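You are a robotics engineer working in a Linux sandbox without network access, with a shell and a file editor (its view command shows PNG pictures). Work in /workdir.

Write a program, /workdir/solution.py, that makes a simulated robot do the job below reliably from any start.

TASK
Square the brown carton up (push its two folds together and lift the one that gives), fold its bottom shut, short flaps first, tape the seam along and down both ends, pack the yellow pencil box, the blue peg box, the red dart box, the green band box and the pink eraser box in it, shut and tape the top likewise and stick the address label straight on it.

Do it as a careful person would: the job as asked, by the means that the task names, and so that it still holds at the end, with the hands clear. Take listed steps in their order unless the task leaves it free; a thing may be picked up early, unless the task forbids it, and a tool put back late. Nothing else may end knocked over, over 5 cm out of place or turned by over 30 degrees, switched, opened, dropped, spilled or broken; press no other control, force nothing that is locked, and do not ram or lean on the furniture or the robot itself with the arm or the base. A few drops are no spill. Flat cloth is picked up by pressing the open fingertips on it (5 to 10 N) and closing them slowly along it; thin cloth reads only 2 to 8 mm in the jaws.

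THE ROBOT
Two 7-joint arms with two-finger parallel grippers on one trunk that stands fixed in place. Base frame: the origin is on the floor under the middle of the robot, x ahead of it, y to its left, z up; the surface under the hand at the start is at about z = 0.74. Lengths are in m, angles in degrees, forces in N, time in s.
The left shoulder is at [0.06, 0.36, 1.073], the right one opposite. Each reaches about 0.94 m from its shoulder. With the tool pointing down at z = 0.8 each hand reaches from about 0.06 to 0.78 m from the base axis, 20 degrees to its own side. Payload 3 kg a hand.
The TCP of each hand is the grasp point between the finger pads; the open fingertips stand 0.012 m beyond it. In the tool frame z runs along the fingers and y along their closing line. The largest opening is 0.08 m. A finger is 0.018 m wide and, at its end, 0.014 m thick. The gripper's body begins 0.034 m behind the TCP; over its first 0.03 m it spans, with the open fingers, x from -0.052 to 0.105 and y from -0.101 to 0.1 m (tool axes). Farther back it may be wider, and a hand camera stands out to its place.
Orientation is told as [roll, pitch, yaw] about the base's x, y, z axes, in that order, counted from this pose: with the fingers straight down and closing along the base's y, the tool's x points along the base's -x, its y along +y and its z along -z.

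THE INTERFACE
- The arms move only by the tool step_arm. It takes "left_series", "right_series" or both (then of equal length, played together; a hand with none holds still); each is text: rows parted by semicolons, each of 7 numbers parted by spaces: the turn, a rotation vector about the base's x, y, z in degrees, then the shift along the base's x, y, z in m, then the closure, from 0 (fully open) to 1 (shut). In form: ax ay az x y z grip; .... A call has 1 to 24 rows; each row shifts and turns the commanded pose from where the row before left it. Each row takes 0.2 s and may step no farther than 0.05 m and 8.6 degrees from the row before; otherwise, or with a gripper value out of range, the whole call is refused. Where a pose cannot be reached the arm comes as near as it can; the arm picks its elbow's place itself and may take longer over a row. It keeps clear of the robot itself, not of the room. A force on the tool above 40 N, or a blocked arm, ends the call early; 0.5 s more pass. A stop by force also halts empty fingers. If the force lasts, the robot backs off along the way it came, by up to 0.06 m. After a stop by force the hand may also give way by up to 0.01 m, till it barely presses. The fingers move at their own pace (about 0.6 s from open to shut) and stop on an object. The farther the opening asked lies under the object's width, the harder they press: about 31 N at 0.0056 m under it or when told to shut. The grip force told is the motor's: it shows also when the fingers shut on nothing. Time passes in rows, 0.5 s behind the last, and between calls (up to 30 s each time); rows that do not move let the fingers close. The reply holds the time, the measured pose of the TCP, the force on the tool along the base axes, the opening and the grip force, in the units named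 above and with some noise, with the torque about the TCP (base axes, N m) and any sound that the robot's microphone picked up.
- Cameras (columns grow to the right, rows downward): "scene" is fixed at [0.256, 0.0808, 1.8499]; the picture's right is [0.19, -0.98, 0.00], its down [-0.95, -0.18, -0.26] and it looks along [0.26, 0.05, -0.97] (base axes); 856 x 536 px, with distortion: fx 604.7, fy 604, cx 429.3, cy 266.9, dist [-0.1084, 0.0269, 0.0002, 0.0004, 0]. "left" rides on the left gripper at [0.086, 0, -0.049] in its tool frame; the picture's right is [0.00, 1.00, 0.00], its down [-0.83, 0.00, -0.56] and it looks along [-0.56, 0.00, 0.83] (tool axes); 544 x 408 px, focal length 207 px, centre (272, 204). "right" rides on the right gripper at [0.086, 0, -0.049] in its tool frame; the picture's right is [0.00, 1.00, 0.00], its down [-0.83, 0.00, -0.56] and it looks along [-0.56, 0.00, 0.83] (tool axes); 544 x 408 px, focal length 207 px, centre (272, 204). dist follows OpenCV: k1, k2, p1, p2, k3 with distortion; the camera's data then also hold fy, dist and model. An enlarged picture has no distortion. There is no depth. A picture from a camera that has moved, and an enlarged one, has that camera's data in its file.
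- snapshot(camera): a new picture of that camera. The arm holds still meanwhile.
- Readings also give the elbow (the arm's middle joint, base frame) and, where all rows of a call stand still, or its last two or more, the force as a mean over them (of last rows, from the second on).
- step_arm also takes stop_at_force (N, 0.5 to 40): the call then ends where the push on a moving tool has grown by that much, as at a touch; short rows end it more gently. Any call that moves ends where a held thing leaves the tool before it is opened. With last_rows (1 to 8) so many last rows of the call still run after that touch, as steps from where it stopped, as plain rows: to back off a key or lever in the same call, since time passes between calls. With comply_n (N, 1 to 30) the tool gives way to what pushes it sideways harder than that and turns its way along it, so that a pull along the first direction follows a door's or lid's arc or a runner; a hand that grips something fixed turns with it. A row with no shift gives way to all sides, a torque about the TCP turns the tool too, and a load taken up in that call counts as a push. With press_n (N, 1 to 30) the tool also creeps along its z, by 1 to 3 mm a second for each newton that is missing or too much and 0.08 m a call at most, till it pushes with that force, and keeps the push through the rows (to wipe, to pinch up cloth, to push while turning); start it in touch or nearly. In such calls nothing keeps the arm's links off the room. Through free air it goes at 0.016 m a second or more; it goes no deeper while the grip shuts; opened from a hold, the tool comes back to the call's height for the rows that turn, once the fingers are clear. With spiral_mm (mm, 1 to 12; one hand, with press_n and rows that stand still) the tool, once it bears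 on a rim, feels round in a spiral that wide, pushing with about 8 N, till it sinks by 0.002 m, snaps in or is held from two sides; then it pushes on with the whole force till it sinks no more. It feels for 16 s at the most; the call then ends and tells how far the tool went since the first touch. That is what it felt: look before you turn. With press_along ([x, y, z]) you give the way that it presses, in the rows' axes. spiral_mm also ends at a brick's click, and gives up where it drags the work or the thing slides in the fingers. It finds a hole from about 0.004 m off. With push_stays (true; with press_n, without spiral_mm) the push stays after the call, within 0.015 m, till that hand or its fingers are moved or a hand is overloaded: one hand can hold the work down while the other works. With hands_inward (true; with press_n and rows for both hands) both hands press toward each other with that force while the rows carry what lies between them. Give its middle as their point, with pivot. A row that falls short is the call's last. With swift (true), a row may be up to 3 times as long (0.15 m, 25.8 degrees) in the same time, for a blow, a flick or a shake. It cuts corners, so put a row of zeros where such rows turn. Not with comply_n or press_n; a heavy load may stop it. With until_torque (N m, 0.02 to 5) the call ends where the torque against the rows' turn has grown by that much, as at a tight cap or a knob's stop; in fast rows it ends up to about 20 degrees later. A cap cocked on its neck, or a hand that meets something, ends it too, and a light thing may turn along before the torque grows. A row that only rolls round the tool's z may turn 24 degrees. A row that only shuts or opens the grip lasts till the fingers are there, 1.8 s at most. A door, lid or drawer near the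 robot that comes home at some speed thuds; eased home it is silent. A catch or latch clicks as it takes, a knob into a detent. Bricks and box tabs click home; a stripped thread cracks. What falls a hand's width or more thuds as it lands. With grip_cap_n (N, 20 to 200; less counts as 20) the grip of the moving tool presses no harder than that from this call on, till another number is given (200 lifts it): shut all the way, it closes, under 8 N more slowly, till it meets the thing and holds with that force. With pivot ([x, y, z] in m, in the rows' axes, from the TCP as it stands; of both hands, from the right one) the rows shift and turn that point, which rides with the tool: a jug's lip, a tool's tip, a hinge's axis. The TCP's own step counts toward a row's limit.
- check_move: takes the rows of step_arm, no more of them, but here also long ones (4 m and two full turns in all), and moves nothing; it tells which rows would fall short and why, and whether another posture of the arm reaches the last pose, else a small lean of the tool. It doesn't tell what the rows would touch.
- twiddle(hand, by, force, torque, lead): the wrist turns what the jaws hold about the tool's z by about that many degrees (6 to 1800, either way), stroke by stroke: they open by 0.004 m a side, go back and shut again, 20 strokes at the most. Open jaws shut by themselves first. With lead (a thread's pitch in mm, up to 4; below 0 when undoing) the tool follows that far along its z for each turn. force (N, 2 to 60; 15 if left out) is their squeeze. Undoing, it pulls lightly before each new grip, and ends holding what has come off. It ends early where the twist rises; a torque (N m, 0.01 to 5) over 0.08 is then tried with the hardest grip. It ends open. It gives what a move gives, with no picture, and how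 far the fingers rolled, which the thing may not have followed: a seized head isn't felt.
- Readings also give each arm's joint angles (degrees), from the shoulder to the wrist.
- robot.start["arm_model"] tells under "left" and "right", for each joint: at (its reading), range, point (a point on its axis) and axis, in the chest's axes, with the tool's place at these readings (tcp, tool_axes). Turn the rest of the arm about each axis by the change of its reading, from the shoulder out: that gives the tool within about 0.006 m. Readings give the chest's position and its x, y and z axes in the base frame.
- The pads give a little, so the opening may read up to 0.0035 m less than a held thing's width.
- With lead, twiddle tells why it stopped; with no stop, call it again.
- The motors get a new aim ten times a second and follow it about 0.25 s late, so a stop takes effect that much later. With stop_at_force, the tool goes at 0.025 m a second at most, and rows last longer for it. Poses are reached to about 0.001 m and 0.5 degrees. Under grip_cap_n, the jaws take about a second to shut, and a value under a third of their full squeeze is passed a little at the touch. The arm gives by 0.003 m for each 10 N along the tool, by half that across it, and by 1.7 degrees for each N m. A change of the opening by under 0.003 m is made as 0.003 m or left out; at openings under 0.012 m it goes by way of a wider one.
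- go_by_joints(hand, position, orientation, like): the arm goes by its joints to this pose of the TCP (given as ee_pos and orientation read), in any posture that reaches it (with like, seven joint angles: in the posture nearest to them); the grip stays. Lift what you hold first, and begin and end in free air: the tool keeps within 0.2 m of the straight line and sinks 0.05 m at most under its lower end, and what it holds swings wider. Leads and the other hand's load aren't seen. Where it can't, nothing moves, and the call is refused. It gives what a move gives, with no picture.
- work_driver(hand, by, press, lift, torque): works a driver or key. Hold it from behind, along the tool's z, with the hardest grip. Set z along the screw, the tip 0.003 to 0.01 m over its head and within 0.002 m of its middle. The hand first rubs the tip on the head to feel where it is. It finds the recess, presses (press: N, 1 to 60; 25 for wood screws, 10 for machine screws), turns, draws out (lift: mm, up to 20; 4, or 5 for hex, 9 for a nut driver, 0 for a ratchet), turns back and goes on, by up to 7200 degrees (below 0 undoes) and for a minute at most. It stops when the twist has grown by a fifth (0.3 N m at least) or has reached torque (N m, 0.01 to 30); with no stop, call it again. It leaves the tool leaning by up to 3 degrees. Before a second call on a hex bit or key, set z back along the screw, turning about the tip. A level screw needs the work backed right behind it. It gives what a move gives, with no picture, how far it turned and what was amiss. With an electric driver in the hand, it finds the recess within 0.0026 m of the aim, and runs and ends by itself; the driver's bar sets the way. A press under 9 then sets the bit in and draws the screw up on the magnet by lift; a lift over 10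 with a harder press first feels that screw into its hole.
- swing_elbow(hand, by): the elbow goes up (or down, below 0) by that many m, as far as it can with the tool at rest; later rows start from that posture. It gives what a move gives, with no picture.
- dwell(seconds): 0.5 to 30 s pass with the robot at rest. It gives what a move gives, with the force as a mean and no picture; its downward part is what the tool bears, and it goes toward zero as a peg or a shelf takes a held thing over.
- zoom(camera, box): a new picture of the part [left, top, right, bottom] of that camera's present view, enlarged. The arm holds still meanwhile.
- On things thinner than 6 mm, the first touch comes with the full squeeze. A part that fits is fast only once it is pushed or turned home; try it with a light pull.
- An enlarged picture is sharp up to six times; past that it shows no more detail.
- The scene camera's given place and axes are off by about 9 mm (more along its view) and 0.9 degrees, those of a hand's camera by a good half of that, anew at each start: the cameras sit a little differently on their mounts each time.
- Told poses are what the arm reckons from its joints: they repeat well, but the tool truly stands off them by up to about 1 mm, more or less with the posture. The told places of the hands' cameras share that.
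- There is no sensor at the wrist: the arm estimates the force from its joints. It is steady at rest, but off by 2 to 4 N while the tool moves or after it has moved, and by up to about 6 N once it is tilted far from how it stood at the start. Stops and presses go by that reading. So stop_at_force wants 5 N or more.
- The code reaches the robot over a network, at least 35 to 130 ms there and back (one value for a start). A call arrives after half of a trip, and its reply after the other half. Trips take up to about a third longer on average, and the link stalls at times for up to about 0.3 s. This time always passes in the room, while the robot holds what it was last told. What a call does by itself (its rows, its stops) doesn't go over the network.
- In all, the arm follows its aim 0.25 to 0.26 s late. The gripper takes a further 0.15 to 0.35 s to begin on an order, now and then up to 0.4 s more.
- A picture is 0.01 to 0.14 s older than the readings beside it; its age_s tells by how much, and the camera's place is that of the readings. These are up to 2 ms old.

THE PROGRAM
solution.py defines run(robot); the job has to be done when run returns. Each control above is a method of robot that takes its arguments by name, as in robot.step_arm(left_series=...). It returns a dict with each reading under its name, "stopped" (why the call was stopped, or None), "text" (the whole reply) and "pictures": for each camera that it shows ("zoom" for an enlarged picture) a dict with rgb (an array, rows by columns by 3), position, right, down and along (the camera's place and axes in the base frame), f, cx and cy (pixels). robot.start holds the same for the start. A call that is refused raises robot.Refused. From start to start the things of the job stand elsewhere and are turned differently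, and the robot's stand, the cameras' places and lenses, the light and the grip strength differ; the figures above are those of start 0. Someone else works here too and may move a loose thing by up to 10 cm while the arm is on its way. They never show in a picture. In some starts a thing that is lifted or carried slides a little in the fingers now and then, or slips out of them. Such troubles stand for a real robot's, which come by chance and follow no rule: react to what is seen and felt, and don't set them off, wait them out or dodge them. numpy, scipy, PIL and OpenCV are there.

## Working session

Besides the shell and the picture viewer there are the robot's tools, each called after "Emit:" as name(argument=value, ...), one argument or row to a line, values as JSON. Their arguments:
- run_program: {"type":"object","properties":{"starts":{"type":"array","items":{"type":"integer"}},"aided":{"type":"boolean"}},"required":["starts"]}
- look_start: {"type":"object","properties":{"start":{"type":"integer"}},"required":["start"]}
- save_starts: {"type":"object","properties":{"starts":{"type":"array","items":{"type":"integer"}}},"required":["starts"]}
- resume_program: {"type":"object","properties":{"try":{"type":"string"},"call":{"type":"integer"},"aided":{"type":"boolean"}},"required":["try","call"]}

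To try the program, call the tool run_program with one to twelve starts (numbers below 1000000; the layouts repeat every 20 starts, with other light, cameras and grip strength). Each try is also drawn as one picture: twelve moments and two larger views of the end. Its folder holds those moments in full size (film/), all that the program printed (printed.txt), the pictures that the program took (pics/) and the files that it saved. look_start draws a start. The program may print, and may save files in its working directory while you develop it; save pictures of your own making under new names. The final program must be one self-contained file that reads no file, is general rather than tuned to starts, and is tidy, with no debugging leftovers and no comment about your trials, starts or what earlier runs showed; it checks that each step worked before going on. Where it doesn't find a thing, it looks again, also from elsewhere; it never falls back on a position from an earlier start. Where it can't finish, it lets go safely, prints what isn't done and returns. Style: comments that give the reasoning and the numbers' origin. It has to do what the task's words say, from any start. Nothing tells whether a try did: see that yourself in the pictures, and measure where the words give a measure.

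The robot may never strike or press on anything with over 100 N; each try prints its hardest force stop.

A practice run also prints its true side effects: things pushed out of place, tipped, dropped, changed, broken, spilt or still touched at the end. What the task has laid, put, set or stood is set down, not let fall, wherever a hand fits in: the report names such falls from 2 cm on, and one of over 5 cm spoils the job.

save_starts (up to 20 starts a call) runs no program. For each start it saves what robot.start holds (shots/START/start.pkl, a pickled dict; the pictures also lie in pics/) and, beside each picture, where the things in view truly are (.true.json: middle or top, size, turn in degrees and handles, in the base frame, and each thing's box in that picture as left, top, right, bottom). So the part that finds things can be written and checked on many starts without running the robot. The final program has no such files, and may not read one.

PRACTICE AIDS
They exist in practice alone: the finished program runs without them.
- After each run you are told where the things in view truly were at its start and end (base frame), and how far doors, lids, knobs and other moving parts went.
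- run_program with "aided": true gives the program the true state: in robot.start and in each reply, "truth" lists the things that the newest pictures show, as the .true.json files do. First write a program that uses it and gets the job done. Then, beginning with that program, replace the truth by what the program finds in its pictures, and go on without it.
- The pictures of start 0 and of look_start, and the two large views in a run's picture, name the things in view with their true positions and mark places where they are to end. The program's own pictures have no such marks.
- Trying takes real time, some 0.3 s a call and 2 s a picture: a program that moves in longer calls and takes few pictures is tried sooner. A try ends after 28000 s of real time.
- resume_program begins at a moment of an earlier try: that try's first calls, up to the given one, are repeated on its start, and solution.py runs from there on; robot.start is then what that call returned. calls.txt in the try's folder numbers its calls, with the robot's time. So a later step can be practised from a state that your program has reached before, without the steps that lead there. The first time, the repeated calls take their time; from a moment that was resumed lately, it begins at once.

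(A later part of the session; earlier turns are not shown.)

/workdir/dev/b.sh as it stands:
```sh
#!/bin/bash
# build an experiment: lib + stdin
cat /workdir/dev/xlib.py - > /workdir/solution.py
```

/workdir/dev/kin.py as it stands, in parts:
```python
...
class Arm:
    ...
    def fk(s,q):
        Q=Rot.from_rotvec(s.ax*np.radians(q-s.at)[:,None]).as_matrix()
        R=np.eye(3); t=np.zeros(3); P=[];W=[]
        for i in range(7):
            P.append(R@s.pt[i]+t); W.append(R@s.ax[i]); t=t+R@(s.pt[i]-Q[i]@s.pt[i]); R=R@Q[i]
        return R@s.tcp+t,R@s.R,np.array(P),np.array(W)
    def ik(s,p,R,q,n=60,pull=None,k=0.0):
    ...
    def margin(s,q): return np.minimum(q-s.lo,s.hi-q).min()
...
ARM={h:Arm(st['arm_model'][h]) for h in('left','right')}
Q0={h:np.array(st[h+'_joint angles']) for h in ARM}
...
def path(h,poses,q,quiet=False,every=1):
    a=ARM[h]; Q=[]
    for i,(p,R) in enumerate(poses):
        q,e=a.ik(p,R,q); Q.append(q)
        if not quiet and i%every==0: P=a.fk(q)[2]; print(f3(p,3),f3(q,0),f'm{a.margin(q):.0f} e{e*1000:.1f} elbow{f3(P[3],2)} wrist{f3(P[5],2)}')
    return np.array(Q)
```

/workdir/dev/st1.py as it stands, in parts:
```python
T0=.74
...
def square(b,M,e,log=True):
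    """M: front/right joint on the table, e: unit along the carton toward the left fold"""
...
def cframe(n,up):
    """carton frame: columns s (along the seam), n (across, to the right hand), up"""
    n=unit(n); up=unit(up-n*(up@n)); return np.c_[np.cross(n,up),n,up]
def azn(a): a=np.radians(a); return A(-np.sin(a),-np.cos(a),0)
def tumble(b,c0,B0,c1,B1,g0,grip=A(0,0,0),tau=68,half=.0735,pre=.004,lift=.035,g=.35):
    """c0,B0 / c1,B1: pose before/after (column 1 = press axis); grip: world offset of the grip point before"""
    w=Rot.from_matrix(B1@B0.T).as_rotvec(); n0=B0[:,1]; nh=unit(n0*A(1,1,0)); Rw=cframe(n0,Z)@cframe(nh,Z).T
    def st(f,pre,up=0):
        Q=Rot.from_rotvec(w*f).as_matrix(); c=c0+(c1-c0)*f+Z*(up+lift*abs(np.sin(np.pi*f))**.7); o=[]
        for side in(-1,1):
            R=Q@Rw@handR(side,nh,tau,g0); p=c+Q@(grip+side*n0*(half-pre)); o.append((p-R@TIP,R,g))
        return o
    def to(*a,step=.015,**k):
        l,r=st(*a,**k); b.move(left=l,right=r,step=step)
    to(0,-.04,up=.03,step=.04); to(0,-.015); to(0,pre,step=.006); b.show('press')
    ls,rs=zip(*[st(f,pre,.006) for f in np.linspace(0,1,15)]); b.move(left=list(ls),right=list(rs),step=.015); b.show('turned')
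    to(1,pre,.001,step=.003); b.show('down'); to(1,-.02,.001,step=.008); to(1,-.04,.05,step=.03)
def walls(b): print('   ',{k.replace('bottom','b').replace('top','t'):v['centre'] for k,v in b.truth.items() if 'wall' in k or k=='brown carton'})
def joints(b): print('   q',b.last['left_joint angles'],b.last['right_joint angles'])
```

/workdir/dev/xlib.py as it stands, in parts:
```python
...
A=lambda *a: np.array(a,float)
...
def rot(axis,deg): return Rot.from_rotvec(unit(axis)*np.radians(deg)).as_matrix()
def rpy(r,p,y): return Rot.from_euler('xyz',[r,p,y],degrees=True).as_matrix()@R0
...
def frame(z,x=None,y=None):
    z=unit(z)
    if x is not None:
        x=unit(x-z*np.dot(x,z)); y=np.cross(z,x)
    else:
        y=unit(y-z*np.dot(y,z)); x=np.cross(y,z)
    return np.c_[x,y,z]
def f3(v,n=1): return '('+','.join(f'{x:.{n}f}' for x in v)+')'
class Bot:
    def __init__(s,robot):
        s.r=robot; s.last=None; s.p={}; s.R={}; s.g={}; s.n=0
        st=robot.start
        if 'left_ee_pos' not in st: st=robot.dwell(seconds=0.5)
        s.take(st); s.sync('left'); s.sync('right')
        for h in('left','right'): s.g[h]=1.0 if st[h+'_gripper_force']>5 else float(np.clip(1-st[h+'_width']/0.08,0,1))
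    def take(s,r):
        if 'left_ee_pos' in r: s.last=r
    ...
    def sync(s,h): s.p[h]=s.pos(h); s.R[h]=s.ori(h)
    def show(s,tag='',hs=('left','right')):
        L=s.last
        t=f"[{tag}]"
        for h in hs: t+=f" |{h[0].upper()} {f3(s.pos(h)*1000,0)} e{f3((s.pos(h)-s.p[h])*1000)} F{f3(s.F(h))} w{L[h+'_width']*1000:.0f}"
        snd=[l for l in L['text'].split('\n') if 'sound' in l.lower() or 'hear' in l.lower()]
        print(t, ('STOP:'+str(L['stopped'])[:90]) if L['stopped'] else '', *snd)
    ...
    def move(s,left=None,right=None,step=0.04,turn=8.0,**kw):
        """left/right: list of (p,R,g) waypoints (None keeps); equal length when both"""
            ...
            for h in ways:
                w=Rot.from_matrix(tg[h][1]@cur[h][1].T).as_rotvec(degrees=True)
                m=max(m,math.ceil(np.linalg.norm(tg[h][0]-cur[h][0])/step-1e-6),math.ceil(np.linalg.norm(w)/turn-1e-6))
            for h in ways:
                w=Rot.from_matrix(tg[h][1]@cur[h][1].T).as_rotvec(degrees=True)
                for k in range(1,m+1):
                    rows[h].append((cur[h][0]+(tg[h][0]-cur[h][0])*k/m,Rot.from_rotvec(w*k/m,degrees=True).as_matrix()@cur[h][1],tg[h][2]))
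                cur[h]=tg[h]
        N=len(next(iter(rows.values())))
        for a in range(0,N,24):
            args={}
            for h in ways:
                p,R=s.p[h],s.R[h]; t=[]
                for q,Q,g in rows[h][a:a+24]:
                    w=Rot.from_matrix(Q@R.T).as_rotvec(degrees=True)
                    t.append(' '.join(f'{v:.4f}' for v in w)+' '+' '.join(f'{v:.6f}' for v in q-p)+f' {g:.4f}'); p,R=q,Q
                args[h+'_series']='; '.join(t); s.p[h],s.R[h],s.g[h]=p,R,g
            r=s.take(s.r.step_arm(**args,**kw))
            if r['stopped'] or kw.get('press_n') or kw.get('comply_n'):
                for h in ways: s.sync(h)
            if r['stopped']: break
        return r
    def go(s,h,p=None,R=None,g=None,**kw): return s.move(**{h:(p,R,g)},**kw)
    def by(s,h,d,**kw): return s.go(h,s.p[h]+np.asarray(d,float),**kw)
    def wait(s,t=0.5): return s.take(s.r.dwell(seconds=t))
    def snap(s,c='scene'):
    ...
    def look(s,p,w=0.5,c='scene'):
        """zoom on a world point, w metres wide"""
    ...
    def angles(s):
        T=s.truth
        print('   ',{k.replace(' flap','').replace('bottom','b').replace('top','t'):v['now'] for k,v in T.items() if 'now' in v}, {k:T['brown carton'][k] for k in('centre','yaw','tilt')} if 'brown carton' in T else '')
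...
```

```bash
cd /workdir; python3 dev/mont.py last 4 480 film
```

```text
/workdir/runs/019_start8 12 (1920, 900)
```

View /workdir/pics/m.png

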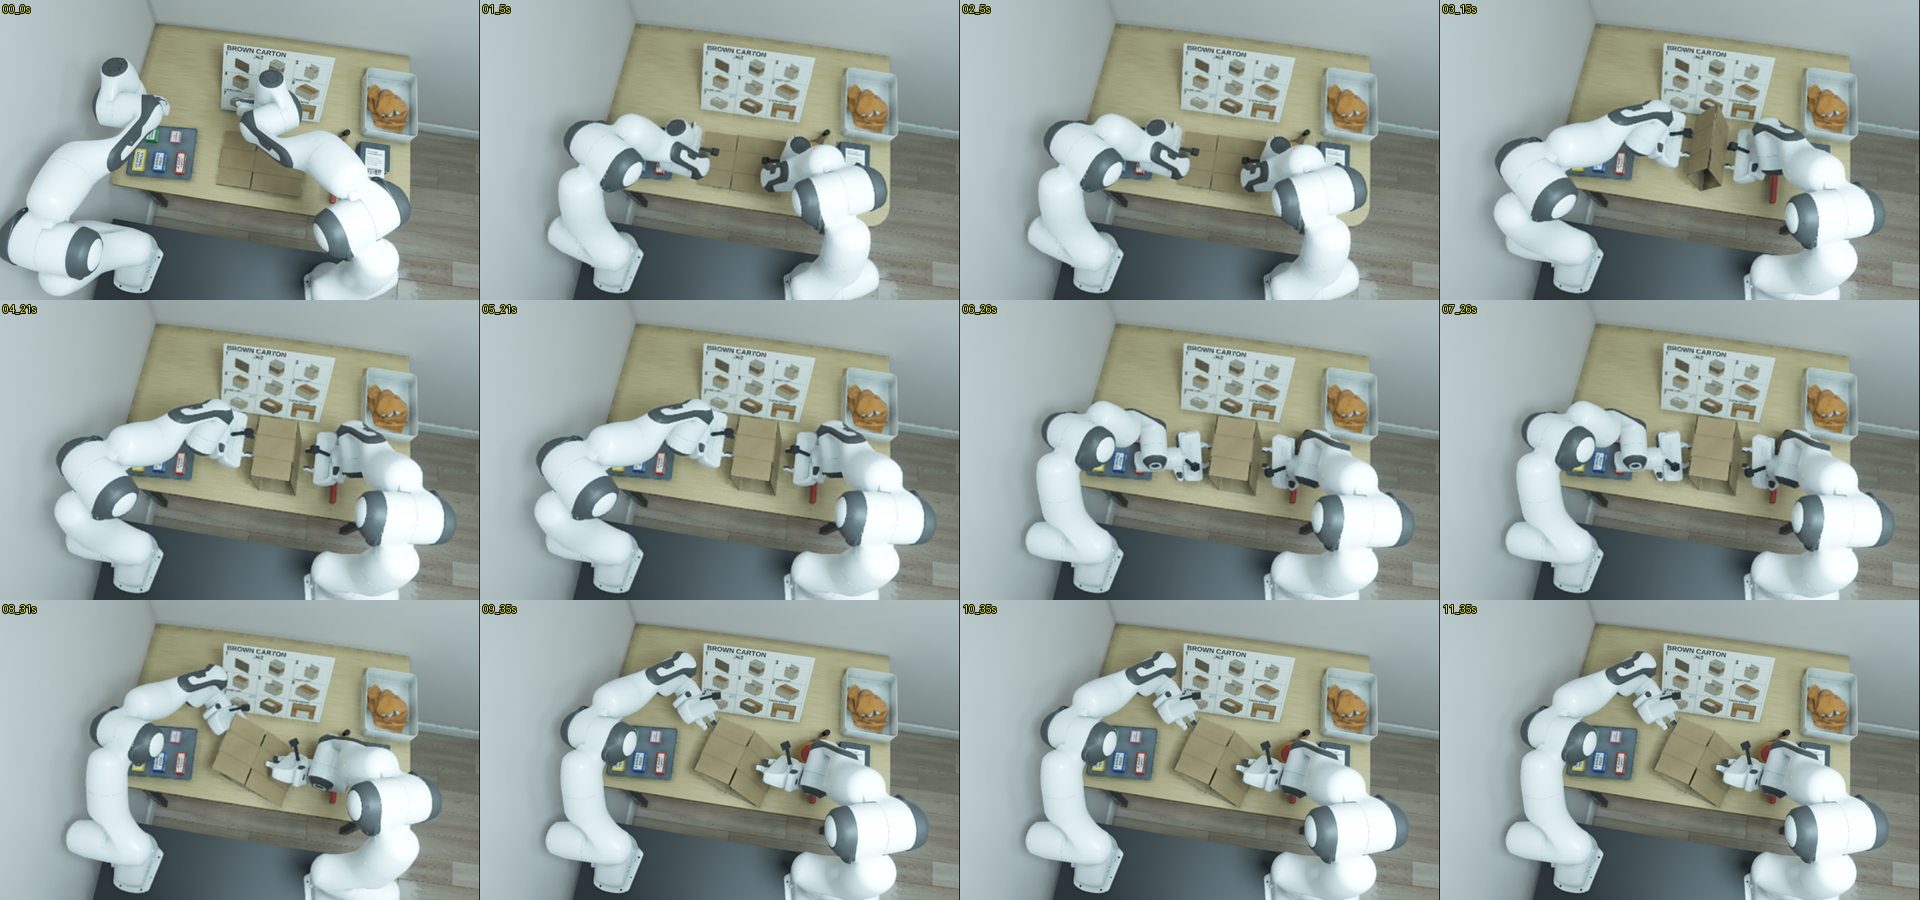

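```bash
cd /workdir; python3 - <<'E'
s=open('dev/xlib.py').read()
s=s.replace("class Bot:","""def box_pts(x,y,z): return [(a,b,c) for a in x for b in y for c in z]
HAND=np.array(box_pts((-.022,.022),(-.102,.102),(-.034,-.1))+box_pts((-.054,-.03),(-.02,.02),(-.045,-.082))+box_pts((.073,.11),(-.02,.02),(-.05,-.083))+[(.046*np.cos(a),.046*np.sin(a),z) for a in np.arange(8)*np.pi/4 for z in(-.11,-.16)]+[(.06*np.cos(a),.06*np.sin(a),-.25) for a in np.arange(8)*np.pi/4])
def low(p,R): q=p+HAND@R.T; return q[q[:,2].argmin()]
class Bot:""")
s=s.replace("        N=len(next(iter(rows.values())))\n","""        N=len(next(iter(rows.values())))
        for h in rows:
            q=min((low(p,R) for p,R,g in rows[h]),key=lambda q:q[2])
            if q[2]<.765: print('  LOW',h,f3(q,3))
""")
s=s.replace("            if r['stopped']: break\n","            if r['stopped']:\n                for h in('left','right'): s.sync(h)\n                if not kw.get('stop_at_force'): s.show('stop'); raise SystemExit if 0 else Stop()\n                break\n")
s=s.replace("class Bot:","class Stop(Exception): pass\nclass Bot:")
open('dev/xlib.py','w').write(s)
open('dev/b.sh','w').write('''#!/bin/bash
# build an experiment: lib + stdin; def main(b)
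cat /workdir/dev/xlib.py /workdir/dev/st1.py - > /workdir/solution.py
cat >> /workdir/solution.py <<'F'
def run(robot):
    b=Bot(robot)
    try: main(b)
    except Stop: b.look(A(.48,0,.85),.7); print('ABORT')
F
''')
E
dev/b.sh <<'E'
def main(b):
    C=A(.5,-.03,.86); n0=rot(X,-14)@-Y
    tumble(b,A(.478,-.1035,.84),cframe(n0,-X),A(.5,-.02,T0+.1155),cframe(azn(30),Z),42,grip=rot(X,-14)@Z*.05,half=.0714,tau=62); joints(b)
    b.look(C,.6); b.angles(); walls(b)
E
```

```text
(no output)
```

Emit:
resume_program(
  try="018_start8",
  call=19,
  aided=true,
)

```text
start 8: the program ran to its end; ended at 34 s after 9 calls; force stops 0; side effects: none; picture: runs/020_start8/film.png
truly, at the start (base frame, m): brown carton middle [0.478, 0.02, 0.742], turned -90.0 degrees; yellow pencil box middle [0.41, 0.441, 0.754], turned 4.0 degrees; brown carton inside top [0.438, 0.02, 0.813], turned -90.0 degrees; blue peg box middle [0.413, 0.356, 0.76], turned 4.0 degrees; red dart box middle [0.422, 0.272, 0.755], turned 4.0 degrees; green band box middle [0.521, 0.415, 0.761], turned 4.0 degrees; pink eraser box middle [0.528, 0.315, 0.757], turned 4.0 degrees; address label middle [0.522, -0.485, 0.815], turned -90.0 degrees; brown carton back top flap middle [0.559, -0.12, 0.751], turned to 0.0 degrees (shut 90.0, open 0.0); brown carton front top flap middle [0.559, 0.02, 0.742], turned to 0.0 degrees (shut 90.0, open 0.0); brown carton left top flap middle [0.555, 0.05, 0.748], turned to 0.0 degrees (shut 90.0, open 0.0); brown carton back wall middle [0.478, -0.12, 0.751], turned to 178.0 degrees (shut 90.0, open 0.0); brown carton left wall middle [0.478, 0.05, 0.748], turned to 2.0 degrees (shut 90.0, open 0.0); carton leaflet middle [0.788,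 -0.055, 0.873], turned -90.0 degrees; brown carton back bottom flap middle [0.397, -0.12, 0.751], turned to 0.0 degrees (shut 90.0, open 0.0); brown carton front bottom flap middle [0.397, 0.02, 0.742], turned to 0.0 degrees (shut 90.0, open 0.0)
truly, at the end (base frame, m): brown carton middle [0.498, 0.016, 0.742], turned -111.0 degrees; yellow pencil box middle [0.41, 0.441, 0.754], turned 4.0 degrees; brown carton inside top [0.461, 0.03, 0.814], turned -111.0 degrees; blue peg box middle [0.413, 0.356, 0.76], turned 4.0 degrees; red dart box middle [0.422, 0.272, 0.755], turned 4.0 degrees; green band box middle [0.521, 0.415, 0.761], turned 4.0 degrees; pink eraser box middle [0.528, 0.315, 0.757], turned 4.0 degrees; brown carton back top flap middle [0.533, -0.117, 0.831], turned to 1.4 degrees (shut 90.0, open 0.0); brown carton back wall middle [0.457, -0.087, 0.831], turned to 142.2 degrees (shut 90.0, open 0.0); brown carton left top flap middle [0.587, 0.03, 0.788], turned to 0.1 degrees (shut 90.0, open 0.0); brown carton right wall middle [0.441, -0.13, 0.785], turned to 37.8 degrees (shut 90.0, open 0.0); brown carton left wall middle [0.515, 0.058, 0.788], turned to 37.8 degrees (shut 90.0, open 0.0); brown carton back bottom flap middle [0.382, -0.058, 0.831], turned to -0.0 degrees (shut 90.0, open 0.0); brown carton right bottom flap middle [0.369, -0.101, 0.786], turned to 1.2 degrees (shut 90.0, open 0.0); brown carton front top flap middle [0.573, -0.014, 0.742], turned to 0.9 degrees (shut 90.0, open 0.0); brown carton left bottom flap middle [0.442, 0.087, 0.788], turned to 0.1 degrees (shut 90.0, open 0.0)
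truly, parts that move: brown carton back top flap turns from 90 (shut) to 0 (open) degrees: 0 at the start, 0 to 1.4 on the way, 1.4 at the end; brown carton front top flap turns from 90 (shut) to 0 (open) degrees: 0 at the start, 0 to 0.9 on the way, 0.9 at the end; brown carton left top flap turns from 90 (shut) to 0 (open) degrees: 0 at the start, 0 to 0.1 on the way, 0.1 at the end; brown carton back wall turns from 90 (shut) to 0 (open) degrees: 178 at the start, 104 to 178 on the way, 142.2 at the end; brown carton left wall turns from 90 (shut) to 0 (open) degrees: 2 at the start, 2 to 76 on the way, 37.8 at the end; brown carton back bottom flap turns from 90 (shut) to 0 (open) degrees: 0 at the start, 0 to 0 on the way, -0 at the end; brown carton front bottom flap turns from 90 (shut) to 0 (open) degrees: 0 at the start, 0 to 0.1 on the way, 0.1 at the end; brown carton left bottom flap turns from 90 (shut) to 0 (open) degrees: 0 at the start, 0 to 0.1 on the way, 0.1 at the end
[press] |L (479,-11,866) e(-0.1,0.6,-0.7) F(2.9,4.8,-1.3) w52 |R (479,-173,907) e(-0.7,-1.1,0.3) F(1.1,-1.9,1.6) w52 
[turned] |L (583,27,860) e(0.5,0.3,-0.2) F(2.1,2.1,-1.6) w52 |R (500,-116,860) e(-0.8,-0.3,0.5) F(0.8,1.7,1.1) w52 
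[down] |L (583,27,854) e(0.2,-0.1,-0.6) F(2.3,3.2,-0.7) w52 |R (500,-116,856) e(-0.4,-0.5,1.1) F(-1.1,1.6,1.7) w52 
   q [1.7, 54.8, 15.9, 73.7, 40.5, 101.9, 96.3] [-19.8, 11.4, 26.7, 147.2, 94.8, 62.4, 74.5]
    {'back t': 1.4, 'back wall': 142.2, 'left t': 0.1, 'right wall': 37.8, 'left wall': 37.8, 'back b': -0.0, 'right b': 1.2, 'front t': 0.9, 'left b': 0.1} {'centre': [0.498, 0.016, 0.742], 'yaw': -111.0, 'tilt': 0}
    {'brown carton': [0.498, 0.016, 0.742], 'back wall': [0.457, -0.087, 0.831], 'right wall': [0.441, -0.13, 0.785], 'left wall': [0.515, 0.058, 0.788]}
```

```bash
cd /workdir; python3 dev/mont.py last 1 700 -1:
```

```text
/workdir/runs/020_start8 1 (700, 439)
```

View /workdir/pics/m.png

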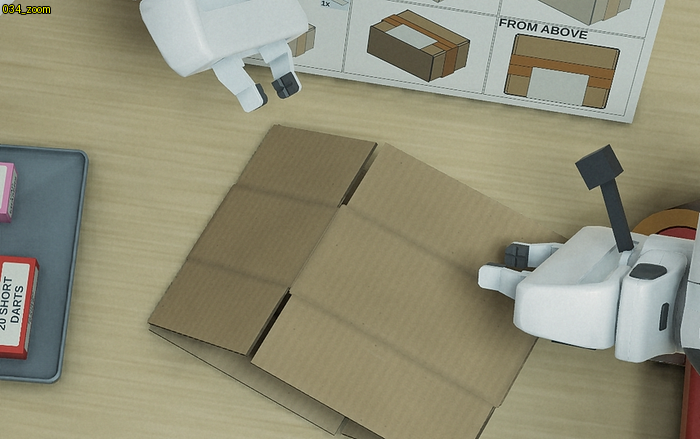

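```bash
cd /workdir; python3 - <<'E'
s=open('dev/st1.py').read()
s=s.replace("lift=.035,g=.35):","lift=.035,g=.35,strut=None):").replace("p=c+Q@(grip+side*n0*(half-pre))","p=c+Q@(grip+side*(n0 if strut is None else strut)*(half-pre))")
open('dev/st1.py','w').write(s)
E
dev/b.sh <<'E'
def main(b):
    C=A(.5,-.03,.86); n0=rot(X,-14)@-Y
    tumble(b,A(.478,-.1035,.84),cframe(n0,-X),A(.5,-.02,T0+.1155),cframe(azn(30),Z),42,grip=rot(X,-14)@Z*.03,half=.0736,tau=62,strut=-Y); joints(b)
    b.look(C,.6); b.angles(); walls(b)
E
```

```text
(no output)
```

Emit:
resume_program(
  try="018_start8",
  call=19,
  aided=true,
)

```text
start 8: the program ran to its end; ended at 34 s after 9 calls; force stops 0; side effects: kit carton left top is still touched; picture: runs/021_start8/film.png
truly, at the start (base frame, m): brown carton middle [0.478, 0.02, 0.742], turned -90.0 degrees; yellow pencil box middle [0.41, 0.441, 0.754], turned 4.0 degrees; brown carton inside top [0.438, 0.02, 0.813], turned -90.0 degrees; blue peg box middle [0.413, 0.356, 0.76], turned 4.0 degrees; red dart box middle [0.422, 0.272, 0.755], turned 4.0 degrees; green band box middle [0.521, 0.415, 0.761], turned 4.0 degrees; pink eraser box middle [0.528, 0.315, 0.757], turned 4.0 degrees; address label middle [0.522, -0.485, 0.815], turned -90.0 degrees; brown carton back top flap middle [0.559, -0.12, 0.751], turned to 0.0 degrees (shut 90.0, open 0.0); brown carton front top flap middle [0.559, 0.02, 0.742], turned to 0.0 degrees (shut 90.0, open 0.0); brown carton left top flap middle [0.555, 0.05, 0.748], turned to 0.0 degrees (shut 90.0, open 0.0); brown carton back wall middle [0.478, -0.12, 0.751], turned to 178.0 degrees (shut 90.0, open 0.0); brown carton left wall middle [0.478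, 0.05, 0.748], turned to 2.0 degrees (shut 90.0, open 0.0); carton leaflet middle [0.788, -0.055, 0.873], turned -90.0 degrees; brown carton back bottom flap middle [0.397, -0.12, 0.751], turned to 0.0 degrees (shut 90.0, open 0.0); brown carton front bottom flap middle [0.397, 0.02, 0.742], turned to 0.0 degrees (shut 90.0, open 0.0)
truly, at the end (base frame, m): brown carton middle [0.513, 0.012, 0.808], turned -117.0 degrees; yellow pencil box middle [0.41, 0.441, 0.754], turned 4.0 degrees; brown carton inside top [0.456, -0.012, 0.862], turned -117.0 degrees; blue peg box middle [0.413, 0.356, 0.76], turned 4.0 degrees; red dart box middle [0.422, 0.272, 0.755], turned 4.0 degrees; green band box middle [0.521, 0.415, 0.761], turned 4.0 degrees; pink eraser box middle [0.528, 0.315, 0.757], turned 4.0 degrees; address label middle [0.522, -0.485, 0.815], turned -90.0 degrees; brown carton left top flap middle [0.584, -0.02, 0.878], turned to 0.0 degrees (shut 90.0, open 0.0); brown carton back wall middle [0.448, -0.115, 0.812], turned to 138.4 degrees (shut 90.0, open 0.0); brown carton left wall middle [0.515, 0.015, 0.878], turned to 41.6 degrees (shut 90.0, open 0.0); brown carton back bottom flap middle [0.376, -0.078, 0.812], turned to -0.0 degrees (shut 90.0, open 0.0); brown carton back top flap middle [0.521, -0.152, 0.812], turned to -0.0 degrees (shut 90.0, open 0.0); brown carton front top flap middle [0.586, -0.025, 0.808], turned to 0.2 degrees (shut 90.0, open 0.0); brown carton left bottom flap middle [0.446, 0.051, 0.878], turned to 0.0 degrees (shut 90.0, open 0.0); brown carton right bottom flap middle [0.378, -0.083, 0.743], turned to 0.8 degrees (shut 90.0, open 0.0)
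truly, parts that move: brown carton back top flap turns from 90 (shut) to 0 (open) degrees: 0 at the start, 0 to 0 on the way, -0 at the end; brown carton front top flap turns from 90 (shut) to 0 (open) degrees: 0 at the start, 0 to 0.2 on the way, 0.2 at the end; brown carton left top flap turns from 90 (shut) to 0 (open) degrees: 0 at the start, 0 to 0 on the way, 0 at the end; brown carton back wall turns from 90 (shut) to 0 (open) degrees: 178 at the start, 104 to 178 on the way, 138.4 at the end; brown carton left wall turns from 90 (shut) to 0 (open) degrees: 2 at the start, 2 to 76 on the way, 41.6 at the end; brown carton back bottom flap turns from 90 (shut) to 0 (open) degrees: 0 at the start, 0 to 0 on the way, -0 at the end; brown carton front bottom flap turns from 90 (shut) to 0 (open) degrees: 0 at the start, 0 to 0.1 on the way, 0 at the end; brown carton left bottom flap turns from 90 (shut) to 0 (open) degrees: 0 at the start, 0 to 0 on the way, 0 at the end
[press] |L (480,-9,864) e(1.0,3.8,-0.3) F(2.8,12.8,-0.5) w52 |R (479,-185,872) e(-0.5,-4.0,0.7) F(1.5,-9.8,3.4) w52 
[turned] |L (581,30,860) e(0.4,1.0,0.4) F(1.2,3.8,-2.1) w52 |R (468,-98,860) e(-0.6,-1.0,0.0) F(0.7,-0.1,2.5) w52 
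[down] |L (581,30,855) e(0.7,0.9,-0.4) F(3.2,3.9,-0.1) w52 |R (468,-98,855) e(-0.8,-1.0,-0.3) F(-1.4,0.7,2.1) w52 
   q [2.3, 56.3, 15.9, 70.9, 40.5, 102.6, 97.6] [-19.1, 7.4, 30.8, 153.1, 101.4, 62.3, 71.5]
    {'left t': 0.0, 'back wall': 138.4, 'left wall': 41.6, 'back b': -0.0, 'back t': -0.0, 'front t': 0.2, 'left b': 0.0, 'right b': 0.8, 'front b': 0.0} {'centre': [0.513, 0.012, 0.808], 'yaw': -117.0, 'tilt': 41}
    {'brown carton': [0.513, 0.012, 0.808], 'back wall': [0.448, -0.115, 0.812], 'left wall': [0.515, 0.015, 0.878]}
```

```bash
cd /workdir; python3 dev/mont.py last 1 600 -1:
```

```text
/workdir/runs/021_start8 1 (600, 376)
```

View /workdir/pics/m.png

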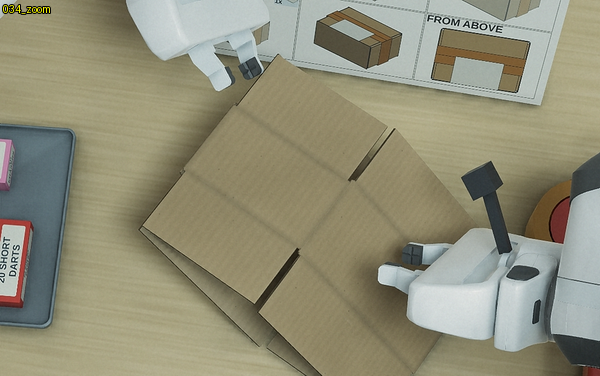

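```bash
cd /workdir
cat >> dev/st1.py <<'E'
def stand(b,h,c0,B0,grip,c1,B1,eps=25,clear=.006,dry=False):
    """pinch a long flap (grip: world point) and turn the carton from c0,B0 to c1,B1"""
    s,n,up=B0.T; e=np.radians(eps); R=frame(-up*np.cos(e)+s*np.sin(e),x=s*np.cos(e)+up*np.sin(e))
    w=Rot.from_matrix(B1@B0.T).as_rotvec(); P=[]
    corners=np.array(box_pts((-.1035,.1035),(-.07,.07),(-.1155,.1155)))@B0.T
    for f in np.linspace(0,1,16):
        Q=Rot.from_rotvec(w*f).as_matrix(); c=c0+(c1-c0)*f
        if 0<f<1: c[2]=T0-(corners@Q.T)[:,2].min()+clear
        P.append((c+Q@(grip-c0),Q@R))
    if dry: return P
    b.go(h,grip+up*.06+Z*.1,R,.55); b.go(h,grip+up*.04); b.go(h,grip,step=.015); b.show('at',[h]); b.go(h,g=1); b.wait(); b.show('pinch',[h])
    b.move(**{h:P[1:8]},step=.03); b.look(c0,.6); b.angles(); b.move(**{h:P[8:]},step=.03); b.show('stood',[h]); b.look(c1,.6); b.angles(); b.go(h,g=.6); b.wait(); b.by(h,Z*.06)
E
python3 - <<'E'
import sys; sys.path.insert(0,'dev')
from kin import *
exec(open('dev/st1.py').read())
n0=rot(X,-14)@-Y; B0=cframe(n0,-X)
for dx,dy in((0,0),(-.09,.17),(-.09,-.03),(.09,-.03)):
  d=A(dx,dy,0)
  P=stand(None,'left',A(.478,-.1035,.84)+d,B0,A(.371,-.175,.841)-B0[:,0]*.035+d,A(.5,-.02,T0+.1155)+d*A(1,.7,1),cframe(azn(30),Z),dry=True)
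  q=ARM['left'].ik(P[-1][0],P[-1][1],Q0['left'])[0]; print(low(*P[0])); path('left',P[::-1],q,every=5)
E
```

```text
[ 0.2792 -0.1661  0.7939]
(0.481,-0.090,0.963) (26,35,24,85,-6,86,21) m64 e0.0 elbow(0.26,0.22,1.29) wrist(0.51,-0.07,1.18)
(0.434,-0.104,1.000) (29,12,24,117,-12,49,42) m57 e0.0 elbow(0.16,0.26,1.37) wrist(0.37,-0.03,1.20)
(0.394,-0.129,0.971) (42,9,16,129,-63,30,104) m15 e0.0 elbow(0.14,0.26,1.37) wrist(0.30,-0.02,1.15)
(0.371,-0.167,0.875) (139,73,-71,129,-11,6,117) m2 e0.0 elbow(-0.12,0.10,1.14) wrist(0.20,-0.06,0.98)
[0.1892 0.0039 0.7939]
(0.391,0.029,0.963) (20,9,23,122,2,74,13) m52 e0.0 elbow(0.17,0.29,1.37) wrist(0.41,0.04,1.19)
(0.344,0.032,1.000) (23,-18,27,148,6,43,27) m26 e0.0 elbow(0.02,0.34,1.40) wrist(0.26,0.10,1.20)
(0.304,0.024,0.971) (7,-32,58,167,-6,9,66) m7 e0.0 elbow(-0.08,0.31,1.36) wrist(0.17,0.13,1.11)
(0.281,0.003,0.875) (-12,-71,111,163,7,-1,113) m6 e0.0 elbow(-0.23,0.22,1.15) wrist(0.11,0.11,0.97)
[ 0.1892 -0.1961  0.7939]
(0.391,-0.111,0.963) (28,28,28,98,-2,80,27) m71 e0.0 elbow(0.23,0.23,1.32) wrist(0.43,-0.08,1.18)
(0.344,-0.128,1.000) (32,7,29,123,-11,48,50) m51 e0.0 elbow(0.13,0.27,1.38) wrist(0.29,-0.04,1.20)
(0.304,-0.156,0.971) (43,8,27,130,-61,38,112) m7 e0.0 elbow(0.12,0.25,1.38) wrist(0.22,-0.05,1.15)
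(0.281,-0.197,0.875) (149,73,-70,127,-4,18,115) m4 e0.0 elbow(-0.17,0.13,1.14) wrist(0.11,-0.09,0.97)
[ 0.3692 -0.1961  0.7939]
(0.571,-0.111,0.963) (32,57,20,45,-10,103,16) m39 e0.0 elbow(0.31,0.17,1.18) wrist(0.59,-0.09,1.19)
(0.524,-0.128,1.000) (30,24,19,98,-14,55,38) m75 e0.0 elbow(0.22,0.23,1.33) wrist(0.45,-0.05,1.20)
(0.484,-0.156,0.971) (48,19,3,115,-56,28,93) m26 e0.0 elbow(0.18,0.22,1.34) wrist(0.38,-0.04,1.13)
(0.461,-0.197,0.875) (122,74,-69,116,-18,4,118) m1 e0.0 elbow(-0.04,0.05,1.13) wrist(0.29,-0.09,0.98)
```

```bash
cd /workdir; python3 - <<'E'
import sys; sys.path.insert(0,'dev')
from kin import *
exec(open('dev/st1.py').read())
n0=rot(X,-14)@-Y; B0=cframe(n0,-X)
for h,y in(('left',-.175),('left',-.032),('right',-.032)):
 print(h,y)
 for dx,dy in((0,0),(-.09,.17),(-.09,-.03),(.09,-.03)):
  d=A(dx,dy,0)
  P=stand(None,h,A(.478,-.1035,.84)+d,B0,A(.371,y,.841)-B0[:,0]*.068+d,A(.5,-.02,T0+.1155)+d*A(1,.7,1),cframe(azn(30),Z),dry=True,eps=42)
  q=ARM[h].ik(P[-1][0],P[-1][1],Q0[h])[0]; Q=path(h,P[::-1],q,quiet=True); print(f3(Q[0],0),f3(Q[-1],0),min(ARM[h].margin(q) for q in Q).round(),np.abs(np.diff(Q,axis=0)).max().round(), f3(ARM[h].fk(Q[0])[2][5],2))
E
```

```text
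left -0.175
(38,67,14,29,-0,125,19) (129,46,-69,132,-33,4,117) 2.0 69.0 (0.59,-0.12,1.17)
(21,26,22,100,0,96,15) (-14,-48,96,168,2,-8,95) 5.0 19.0 (0.50,-0.00,1.17)
(32,47,26,68,-1,107,27) (141,44,-69,131,-28,13,119) 0.0 47.0 (0.51,-0.13,1.17)
(37,69,10,24,-1,124,15) (62,90,46,6,-90,79,87) 0.0 54.0 (0.61,-0.09,1.17)
left -0.032
(32,69,3,25,-0,128,4) (72,94,-135,7,90,104,84) 1.0 74.0 (0.66,-0.02,1.17)
(16,30,15,93,-6,100,3) (-2,-57,108,171,135,6,-16) 0.0 71.0 (0.59,0.08,1.18)
(25,47,20,66,-5,110,15) (-20,-47,94,158,-26,-2,117) 2.0 17.0 (0.60,-0.04,1.17)
(31,70,1,24,-0,125,1) (55,88,49,8,-90,90,81) 2.0 80.0 (0.67,-0.00,1.17)
right -0.032
(19,41,6,76,29,90,47) (-43,-15,102,148,-71,34,117) 2.0 87.0 (0.66,-0.11,1.16)
(28,37,11,84,32,79,55) (71,20,9,122,-64,62,117) 2.0 8.0 (0.57,0.00,1.15)
(20,25,6,103,32,81,43) (-5,-26,77,160,-52,31,112) 7.0 37.0 (0.57,-0.12,1.16)
(10,75,37,22,-0,111,60) (53,88,44,10,-90,108,63) 4.0 50.0 (0.74,-0.15,1.14)
```

```bash
cd /workdir; sed -i 's/def stand(b,h,c0,B0,grip,c1,B1,eps=25,clear=.006,dry=False):/def stand(b,h,c0,B0,grip,c1,B1,eps=35,clear=.006,dry=False,cam=-1):/; s/x=s\*np.cos(e)+up\*np.sin(e))/x=cam*(s*np.cos(e)+up*np.sin(e)))/' dev/st1.py; python3 - <<'E'
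import sys; sys.path.insert(0,'dev')
from kin import *
exec(open('dev/st1.py').read())
n0=rot(X,-14)@-Y; B0=cframe(n0,-X)
for h,y,cam in(('left',-.175,-1),('left',-.032,-1),('right',-.032,-1),('right',-.175,-1)):
 print(h,y)
 for dx,dy in((0,0),(-.09,.17),(-.09,-.03),(.09,-.03),(.09,.17)):
  d=A(dx,dy,0)
  P=stand(None,h,A(.478,-.1035,.84)+d,B0,A(.371,y,.841)-B0[:,0]*.068+d,A(.48,-.02,T0+.1155)+d*A(.8,.7,1),cframe(azn(30),Z),dry=True,eps=35,cam=cam)
  q=ARM[h].ik(P[-1][0],P[-1][1],Q0[h]*A(1,1,1,1,1,1,0)+A(0,0,0,0,0,0,-150))[0]; Q=path(h,P[::-1],q,quiet=True); print(f3(Q[0],0),f3(Q[-1],0),min(ARM[h].margin(q) for q in Q).round(),np.abs(np.diff(Q,axis=0)).max().round(), f3(ARM[h].fk(Q[0])[2][5],2))
E
```

```text
left -0.175
(32,48,21,63,-4,104,-159) (55,20,12,125,-96,48,-27) 46.0 16.0 (0.55,-0.10,1.18)
(25,20,18,107,2,88,-167) (-12,-57,97,168,-5,-6,-72) 5.0 16.0 (0.47,0.01,1.18)
(33,40,24,78,-1,97,-154) (58,22,21,124,-89,57,-26) 45.0 15.0 (0.48,-0.12,1.18)
(39,68,10,26,-0,119,-164) (61,87,35,15,-90,80,-82) 9.0 75.0 (0.59,-0.11,1.18)
(24,42,15,72,-6,102,-171) (22,10,23,141,-122,37,-17) 32.0 28.0 (0.61,0.00,1.18)
left -0.032
(26,51,15,56,-7,109,-172) (-1,8,60,148,-111,47,-18) 25.0 27.0 (0.64,-0.02,1.18)
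(19,24,11,101,-4,91,-178) (-3,-62,116,169,141,2,-194) 0.0 81.0 (0.56,0.09,1.18)
(26,39,17,77,-4,99,-167) (-19,-52,93,155,-44,3,-42) 18.0 17.0 (0.57,-0.03,1.18)
(32,68,2,24,-0,120,-177) (64,97,-141,7,90,89,-96) 1.0 71.0 (0.66,-0.02,1.18)
(19,53,9,51,-10,111,-184) (-58,-38,104,167,11,-29,-120) 4.0 29.0 (0.70,0.09,1.18)
right -0.032
(22,34,5,87,26,82,-133) (44,5,17,147,-89,53,-52) 27.0 12.0 (0.62,-0.09,1.17)
(30,34,10,88,28,74,-123) (73,22,8,122,-70,66,-58) 52.0 8.0 (0.55,0.01,1.16)
(23,21,5,107,28,74,-135) (23,-6,51,158,-77,53,-49) 16.0 16.0 (0.54,-0.11,1.17)
(19,47,4,64,24,92,-132) (46,8,1,142,-100,45,-53) 32.0 14.0 (0.69,-0.12,1.17)
(22,73,34,24,-1,100,-112) (62,86,35,17,-90,97,-103) 11.0 71.0 (0.68,-0.01,1.15)
right -0.175
(19,12,2,119,27,74,-142) (-32,-50,80,161,-107,1,-24) 6.0 46.0 (0.52,-0.18,1.17)
(27,11,9,122,33,66,-132) (33,5,43,148,-78,62,-50) 25.0 12.0 (0.45,-0.08,1.17)
(20,1,2,135,29,70,-144) (66,-16,-4,174,-90,55,-45) 0.0 45.0 (0.44,-0.20,1.17)
(16,22,0,105,25,80,-144) (6,-4,24,157,-122,37,-43) 17.0 20.0 (0.59,-0.20,1.17)
(24,31,6,92,27,78,-132) (52,13,1,135,-93,48,-56) 39.0 12.0 (0.59,-0.08,1.17)
```

```bash
cd /workdir; cat > dev/lay.py <<'E'
import json,numpy as np
def truth(s):
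    seen={}
    for c in ['scene','left','right']:
        for t in json.load(open(f'/workdir/shots/{s}/pics/000_{c}.true.json'))['things']: seen[t['name'].replace('brown carton ','')]=t
    return seen
E
python3 - <<'E'
import sys; sys.path.insert(0,'dev')
from lay import *
def f(t): return '%5.2f %5.2f %4d'%(t['centre'][0],t['centre'][1],t['yaw']) if t else ' '*16
print('   carton(mid)      | tray             | gun              | label            | leaflet | boxes ymin')
for s in range(20):
    T=truth(s); c=dict(T['brown carton']); a=np.radians(c['yaw']); c['centre']=np.array(c['centre'][:2])+.07*np.array([np.cos(a),np.sin(a)])
    print('%2d'%s,f(c),'|',f(T.get('grey stock tray')),'|',f(T.get('red tape gun')),'|',f(T.get('address label')),'|',f(T.get('carton leaflet')),'|',[round(f(v['centre'][1] for k,v in T.items() if k.endswith(' box')),2) for f in (min,max)])
E
```

```text
   carton(mid)      | tray             | gun              | label            | leaflet | boxes ymin
 0  0.47  0.12 -113 |  0.50  0.49   28 |                  |  0.49 -0.35  -66 |                  | [0.4, 0.57]
 1  0.49 -0.01  -68 |  0.59  0.38   99 |                  |  0.47 -0.54  -75 |                  | [0.32, 0.45]
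 2  0.55  0.12 -102 |  0.73  0.47 -101 |  0.59 -0.15    2 |  0.62 -0.36  -89 |                  | [0.4, 0.53]
 3  0.43  0.07  -99 |  0.56  0.43 -175 |                  |  0.48 -0.43  -89 |                  | [0.35, 0.52]
 4  0.43  0.03  -90 |                  |                  |  0.49 -0.44  -61 |  0.81  0.03  -83 | [0.39, 0.54]
 5  0.43 -0.05  -90 |                  |                  |  0.47 -0.48  -90 |                  | [0.29, 0.45]
 6  0.56 -0.07  -63 |  0.60  0.35   -2 |  0.56 -0.33    8 |  0.55 -0.51  -75 |                  | [0.27, 0.44]
 7  0.46  0.02  -80 |  0.56  0.42  102 |                  |  0.54 -0.43  -89 |  0.81  0.02  -90 | [0.35, 0.49]
 8  0.48 -0.05  -90 |                  |                  |  0.52 -0.48  -90 |  0.79 -0.06  -90 | [0.27, 0.44]
 9  0.49 -0.02  -64 |  0.49  0.35 -157 |                  |  0.54 -0.51  -82 |                  | [0.28, 0.45]
10  0.43  0.05  -98 |  0.56  0.39  178 |                  |  0.40 -0.46 -105 |  0.73 -0.01  -88 | [0.3, 0.47]
11  0.49  0.01  -50 |  0.55  0.33 -102 |  0.49 -0.31   -1 |  0.48 -0.48  -77 |  0.83  0.00  -90 | [0.26, 0.39]
12  0.55 -0.02  -64 |  0.56  0.35  135 |                  |  0.49 -0.47 -101 |                  | [0.26, 0.43]
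13  0.51 -0.02 -107 |  0.56  0.37 -155 |  0.56 -0.30   -8 |  0.54 -0.50  -92 |                  | [0.3, 0.47]
14  0.54 -0.03 -107 |  0.55  0.33   51 |                  |  0.53 -0.52  -97 |                  | [0.24, 0.41]
15  0.48  0.04  -77 |  0.57  0.41   25 |  0.52 -0.24   -3 |  0.50 -0.43  -89 |  0.87  0.05  -89 | [0.31, 0.48]
16  0.56 -0.03  -77 |  0.61  0.34   -9 |                  |  0.58 -0.45  -87 |                  | [0.27, 0.43]Traceback (most recent call last):
  File "<stdin>", line 6, in <module>
KeyError: 'brown carton'
```

```bash
cd /workdir; dev/b.sh <<'E'
def main(b):
    C=A(.5,-.03,.86); n0=rot(X,-14)@-Y; B0=cframe(n0,-X); h='right'
    b.move(left=(A(.45,.25,1.0),rpy(0,0,90),0),right=(A(.42,-.22,1.03),None,.55))
    grip=A(.371,-.0315,.840)-B0[:,0]*.068
    e=np.radians(35); s,n,up=B0.T; R=frame(-up*np.cos(e)+s*np.sin(e),x=-(s*np.cos(e)+up*np.sin(e)))
    b.joints(h,grip-R[:,2]*.08,R,like=[44,5,17,147,-89,53,-52]); joints(b)
    c0=A(.478,-.1035,.84); c1=A(.49,-.02,T0+.1155)
    P=stand(b,h,c0,B0,grip,c1,cframe(azn(30),Z),dry=True)
    b.go(h,grip,step=.015); b.show('at',[h]); b.go(h,g=1); b.wait(); b.show('pinch',[h]); b.look(c0,.5)
    b.move(**{h:P[1:8]},step=.03); b.look(c0,.6); b.angles(); b.move(**{h:P[8:]},step=.03); b.show('stood',[h]); b.look(c1,.6); b.angles(); b.go(h,g=.6); b.wait(); b.by(h,-b.R[h][:,2]*.08); joints(b)
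    b.look(C,.6); b.angles(); walls(b)
E
```

```text
(no output)
```

Emit:
resume_program(
  try="018_start8",
  call=19,
  aided=true,
)

```text
start 8: the program ran to its end; ended at 42 s after 15 calls; force stops 0; side effects: none; picture: runs/022_start8/film.png
truly, at the start (base frame, m): brown carton middle [0.478, 0.02, 0.742], turned -90.0 degrees; yellow pencil box middle [0.41, 0.441, 0.754], turned 4.0 degrees; brown carton inside top [0.438, 0.02, 0.813], turned -90.0 degrees; blue peg box middle [0.413, 0.356, 0.76], turned 4.0 degrees; red dart box middle [0.422, 0.272, 0.755], turned 4.0 degrees; green band box middle [0.521, 0.415, 0.761], turned 4.0 degrees; pink eraser box middle [0.528, 0.315, 0.757], turned 4.0 degrees; address label middle [0.522, -0.485, 0.815], turned -90.0 degrees; brown carton back top flap middle [0.559, -0.12, 0.751], turned to 0.0 degrees (shut 90.0, open 0.0); brown carton front top flap middle [0.559, 0.02, 0.742], turned to 0.0 degrees (shut 90.0, open 0.0); brown carton left top flap middle [0.555, 0.05, 0.748], turned to 0.0 degrees (shut 90.0, open 0.0); brown carton back wall middle [0.478, -0.12, 0.751], turned to 178.0 degrees (shut 90.0, open 0.0); brown carton left wall middle [0.478, 0.05, 0.748], turned to 2.0 degrees (shut 90.0, open 0.0); carton leaflet middle [0.788, -0.055, 0.873], turned -90.0 degrees; brown carton back bottom flap middle [0.397, -0.12, 0.751], turned to 0.0 degrees (shut 90.0, open 0.0); brown carton front bottom flap middle [0.397, 0.02, 0.742], turned to 0.0 degrees (shut 90.0, open 0.0)
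truly, at the end (base frame, m): brown carton middle [0.507, -0.003, 0.834], turned -103.0 degrees; yellow pencil box middle [0.41, 0.441, 0.754], turned 4.0 degrees; blue peg box middle [0.413, 0.356, 0.76], turned 4.0 degrees; red dart box middle [0.422, 0.272, 0.755], turned 4.0 degrees; green band box middle [0.521, 0.415, 0.761], turned 4.0 degrees; pink eraser box middle [0.528, 0.315, 0.757], turned 4.0 degrees; address label middle [0.522, -0.485, 0.815], turned -90.0 degrees; brown carton left top flap middle [0.575, -0.051, 0.928], turned to 0.0 degrees (shut 90.0, open 0.0); brown carton left wall middle [0.5, -0.033, 0.928], turned to 65.8 degrees (shut 90.0, open 0.0); brown carton front top flap middle [0.586, -0.022, 0.834], turned to 0.1 degrees (shut 90.0, open 0.0); brown carton left bottom flap middle [0.425, -0.015, 0.929], turned to -1.2 degrees (shut 90.0, open 0.0); brown carton back top flap middle [0.553, -0.161, 0.836], turned to 0.0 degrees (shut 90.0, open 0.0); carton leaflet middle [0.788, -0.055, 0.873], turned -90.0 degrees; brown carton back wall middle [0.474, -0.142, 0.836], turned to 114.2 degrees (shut 90.0, open 0.0); grey stock tray middle [0.463, 0.36, 0.746], turned 4.0 degrees; brown carton front bottom flap middle [0.428, 0.016, 0.834], turned to 0.1 degrees (shut 90.0, open 0.0)
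truly, parts that move: brown carton back top flap turns from 90 (shut) to 0 (open) degrees: 0 at the start, 0 to 0 on the way, 0 at the end; brown carton front top flap turns from 90 (shut) to 0 (open) degrees: 0 at the start, 0 to 0.1 on the way, 0.1 at the end; brown carton left top flap turns from 90 (shut) to 0 (open) degrees: 0 at the start, 0 to 0 on the way, 0 at the end; brown carton back wall turns from 90 (shut) to 0 (open) degrees: 178 at the start, 104 to 178 on the way, 114.2 at the end; brown carton left wall turns from 90 (shut) to 0 (open) degrees: 2 at the start, 2 to 76 on the way, 65.8 at the end; brown carton back bottom flap turns from 90 (shut) to 0 (open) degrees: 0 at the start, 0 to 0.1 on the way, 0.1 at the end; brown carton front bottom flap turns from 90 (shut) to 0 (open) degrees: 0 at the start, 0 to 0.1 on the way, 0.1 at the end; brown carton left bottom flap turns from 90 (shut) to 0 (open) degrees: 0 at the start, -1.2 to 1.1 on the way, -1.2 at the end
   q [-18.9, -23.0, 35.0, 150.0, 17.1, 50.3, 92.7] [45.3, -5.3, 26.9, 151.1, -74.4, 56.1, -57.8]
[at] |R (371,-16,906) e(0.3,-1.5,-0.5) F(-2.2,0.8,-1.9) w36 
[pinch] |R (372,-16,906) e(0.5,-1.4,-0.3) F(-2.1,0.8,-1.9) w0 
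    {'left wall': 65.8, 'left b': -1.2, 'left t': 0.0, 'front b': 0.1, 'front t': 0.1, 'back wall': 114.2, 'back b': 0.1, 'back t': 0.0, 'right wall': 65.8, 'right b': 1.1} {'centre': [0.507, -0.003, 0.834], 'yaw': -103.0, 'tilt': 66}
[stood] |R (599,-2,963) e(0.2,-0.1,0.5) F(-0.3,1.7,-0.3) w0 
    {'left t': 0.0, 'left wall': 65.8, 'front t': 0.1, 'left b': -1.2, 'back t': 0.0, 'front b': 0.1, 'back wall': 114.2, 'back b': 0.1, 'right wall': 65.8} {'centre': [0.507, -0.003, 0.834], 'yaw': -103.0, 'tilt': 66}
   q [-19.0, -23.0, 35.0, 150.0, 17.0, 50.3, 92.7] [17.4, 39.2, 6.4, 68.4, 23.5, 94.8, -129.4]
    {'left t': 0.0, 'left wall': 65.8, 'front t': 0.1, 'left b': -1.2, 'back t': 0.0, 'back wall': 114.2, 'front b': 0.1, 'back b': 0.1, 'right wall': 65.8} {'centre': [0.507, -0.003, 0.834], 'yaw': -103.0, 'tilt': 66}
    {'brown carton': [0.507, -0.003, 0.834], 'left wall': [0.5, -0.033, 0.928], 'back wall': [0.474, -0.142, 0.836], 'right wall': [0.481, -0.113, 0.742]}
```

```bash
cd /workdir; python3 dev/mont.py last 4 450 -4:
```

```text
/workdir/runs/022_start8 4 (1800, 282)
```

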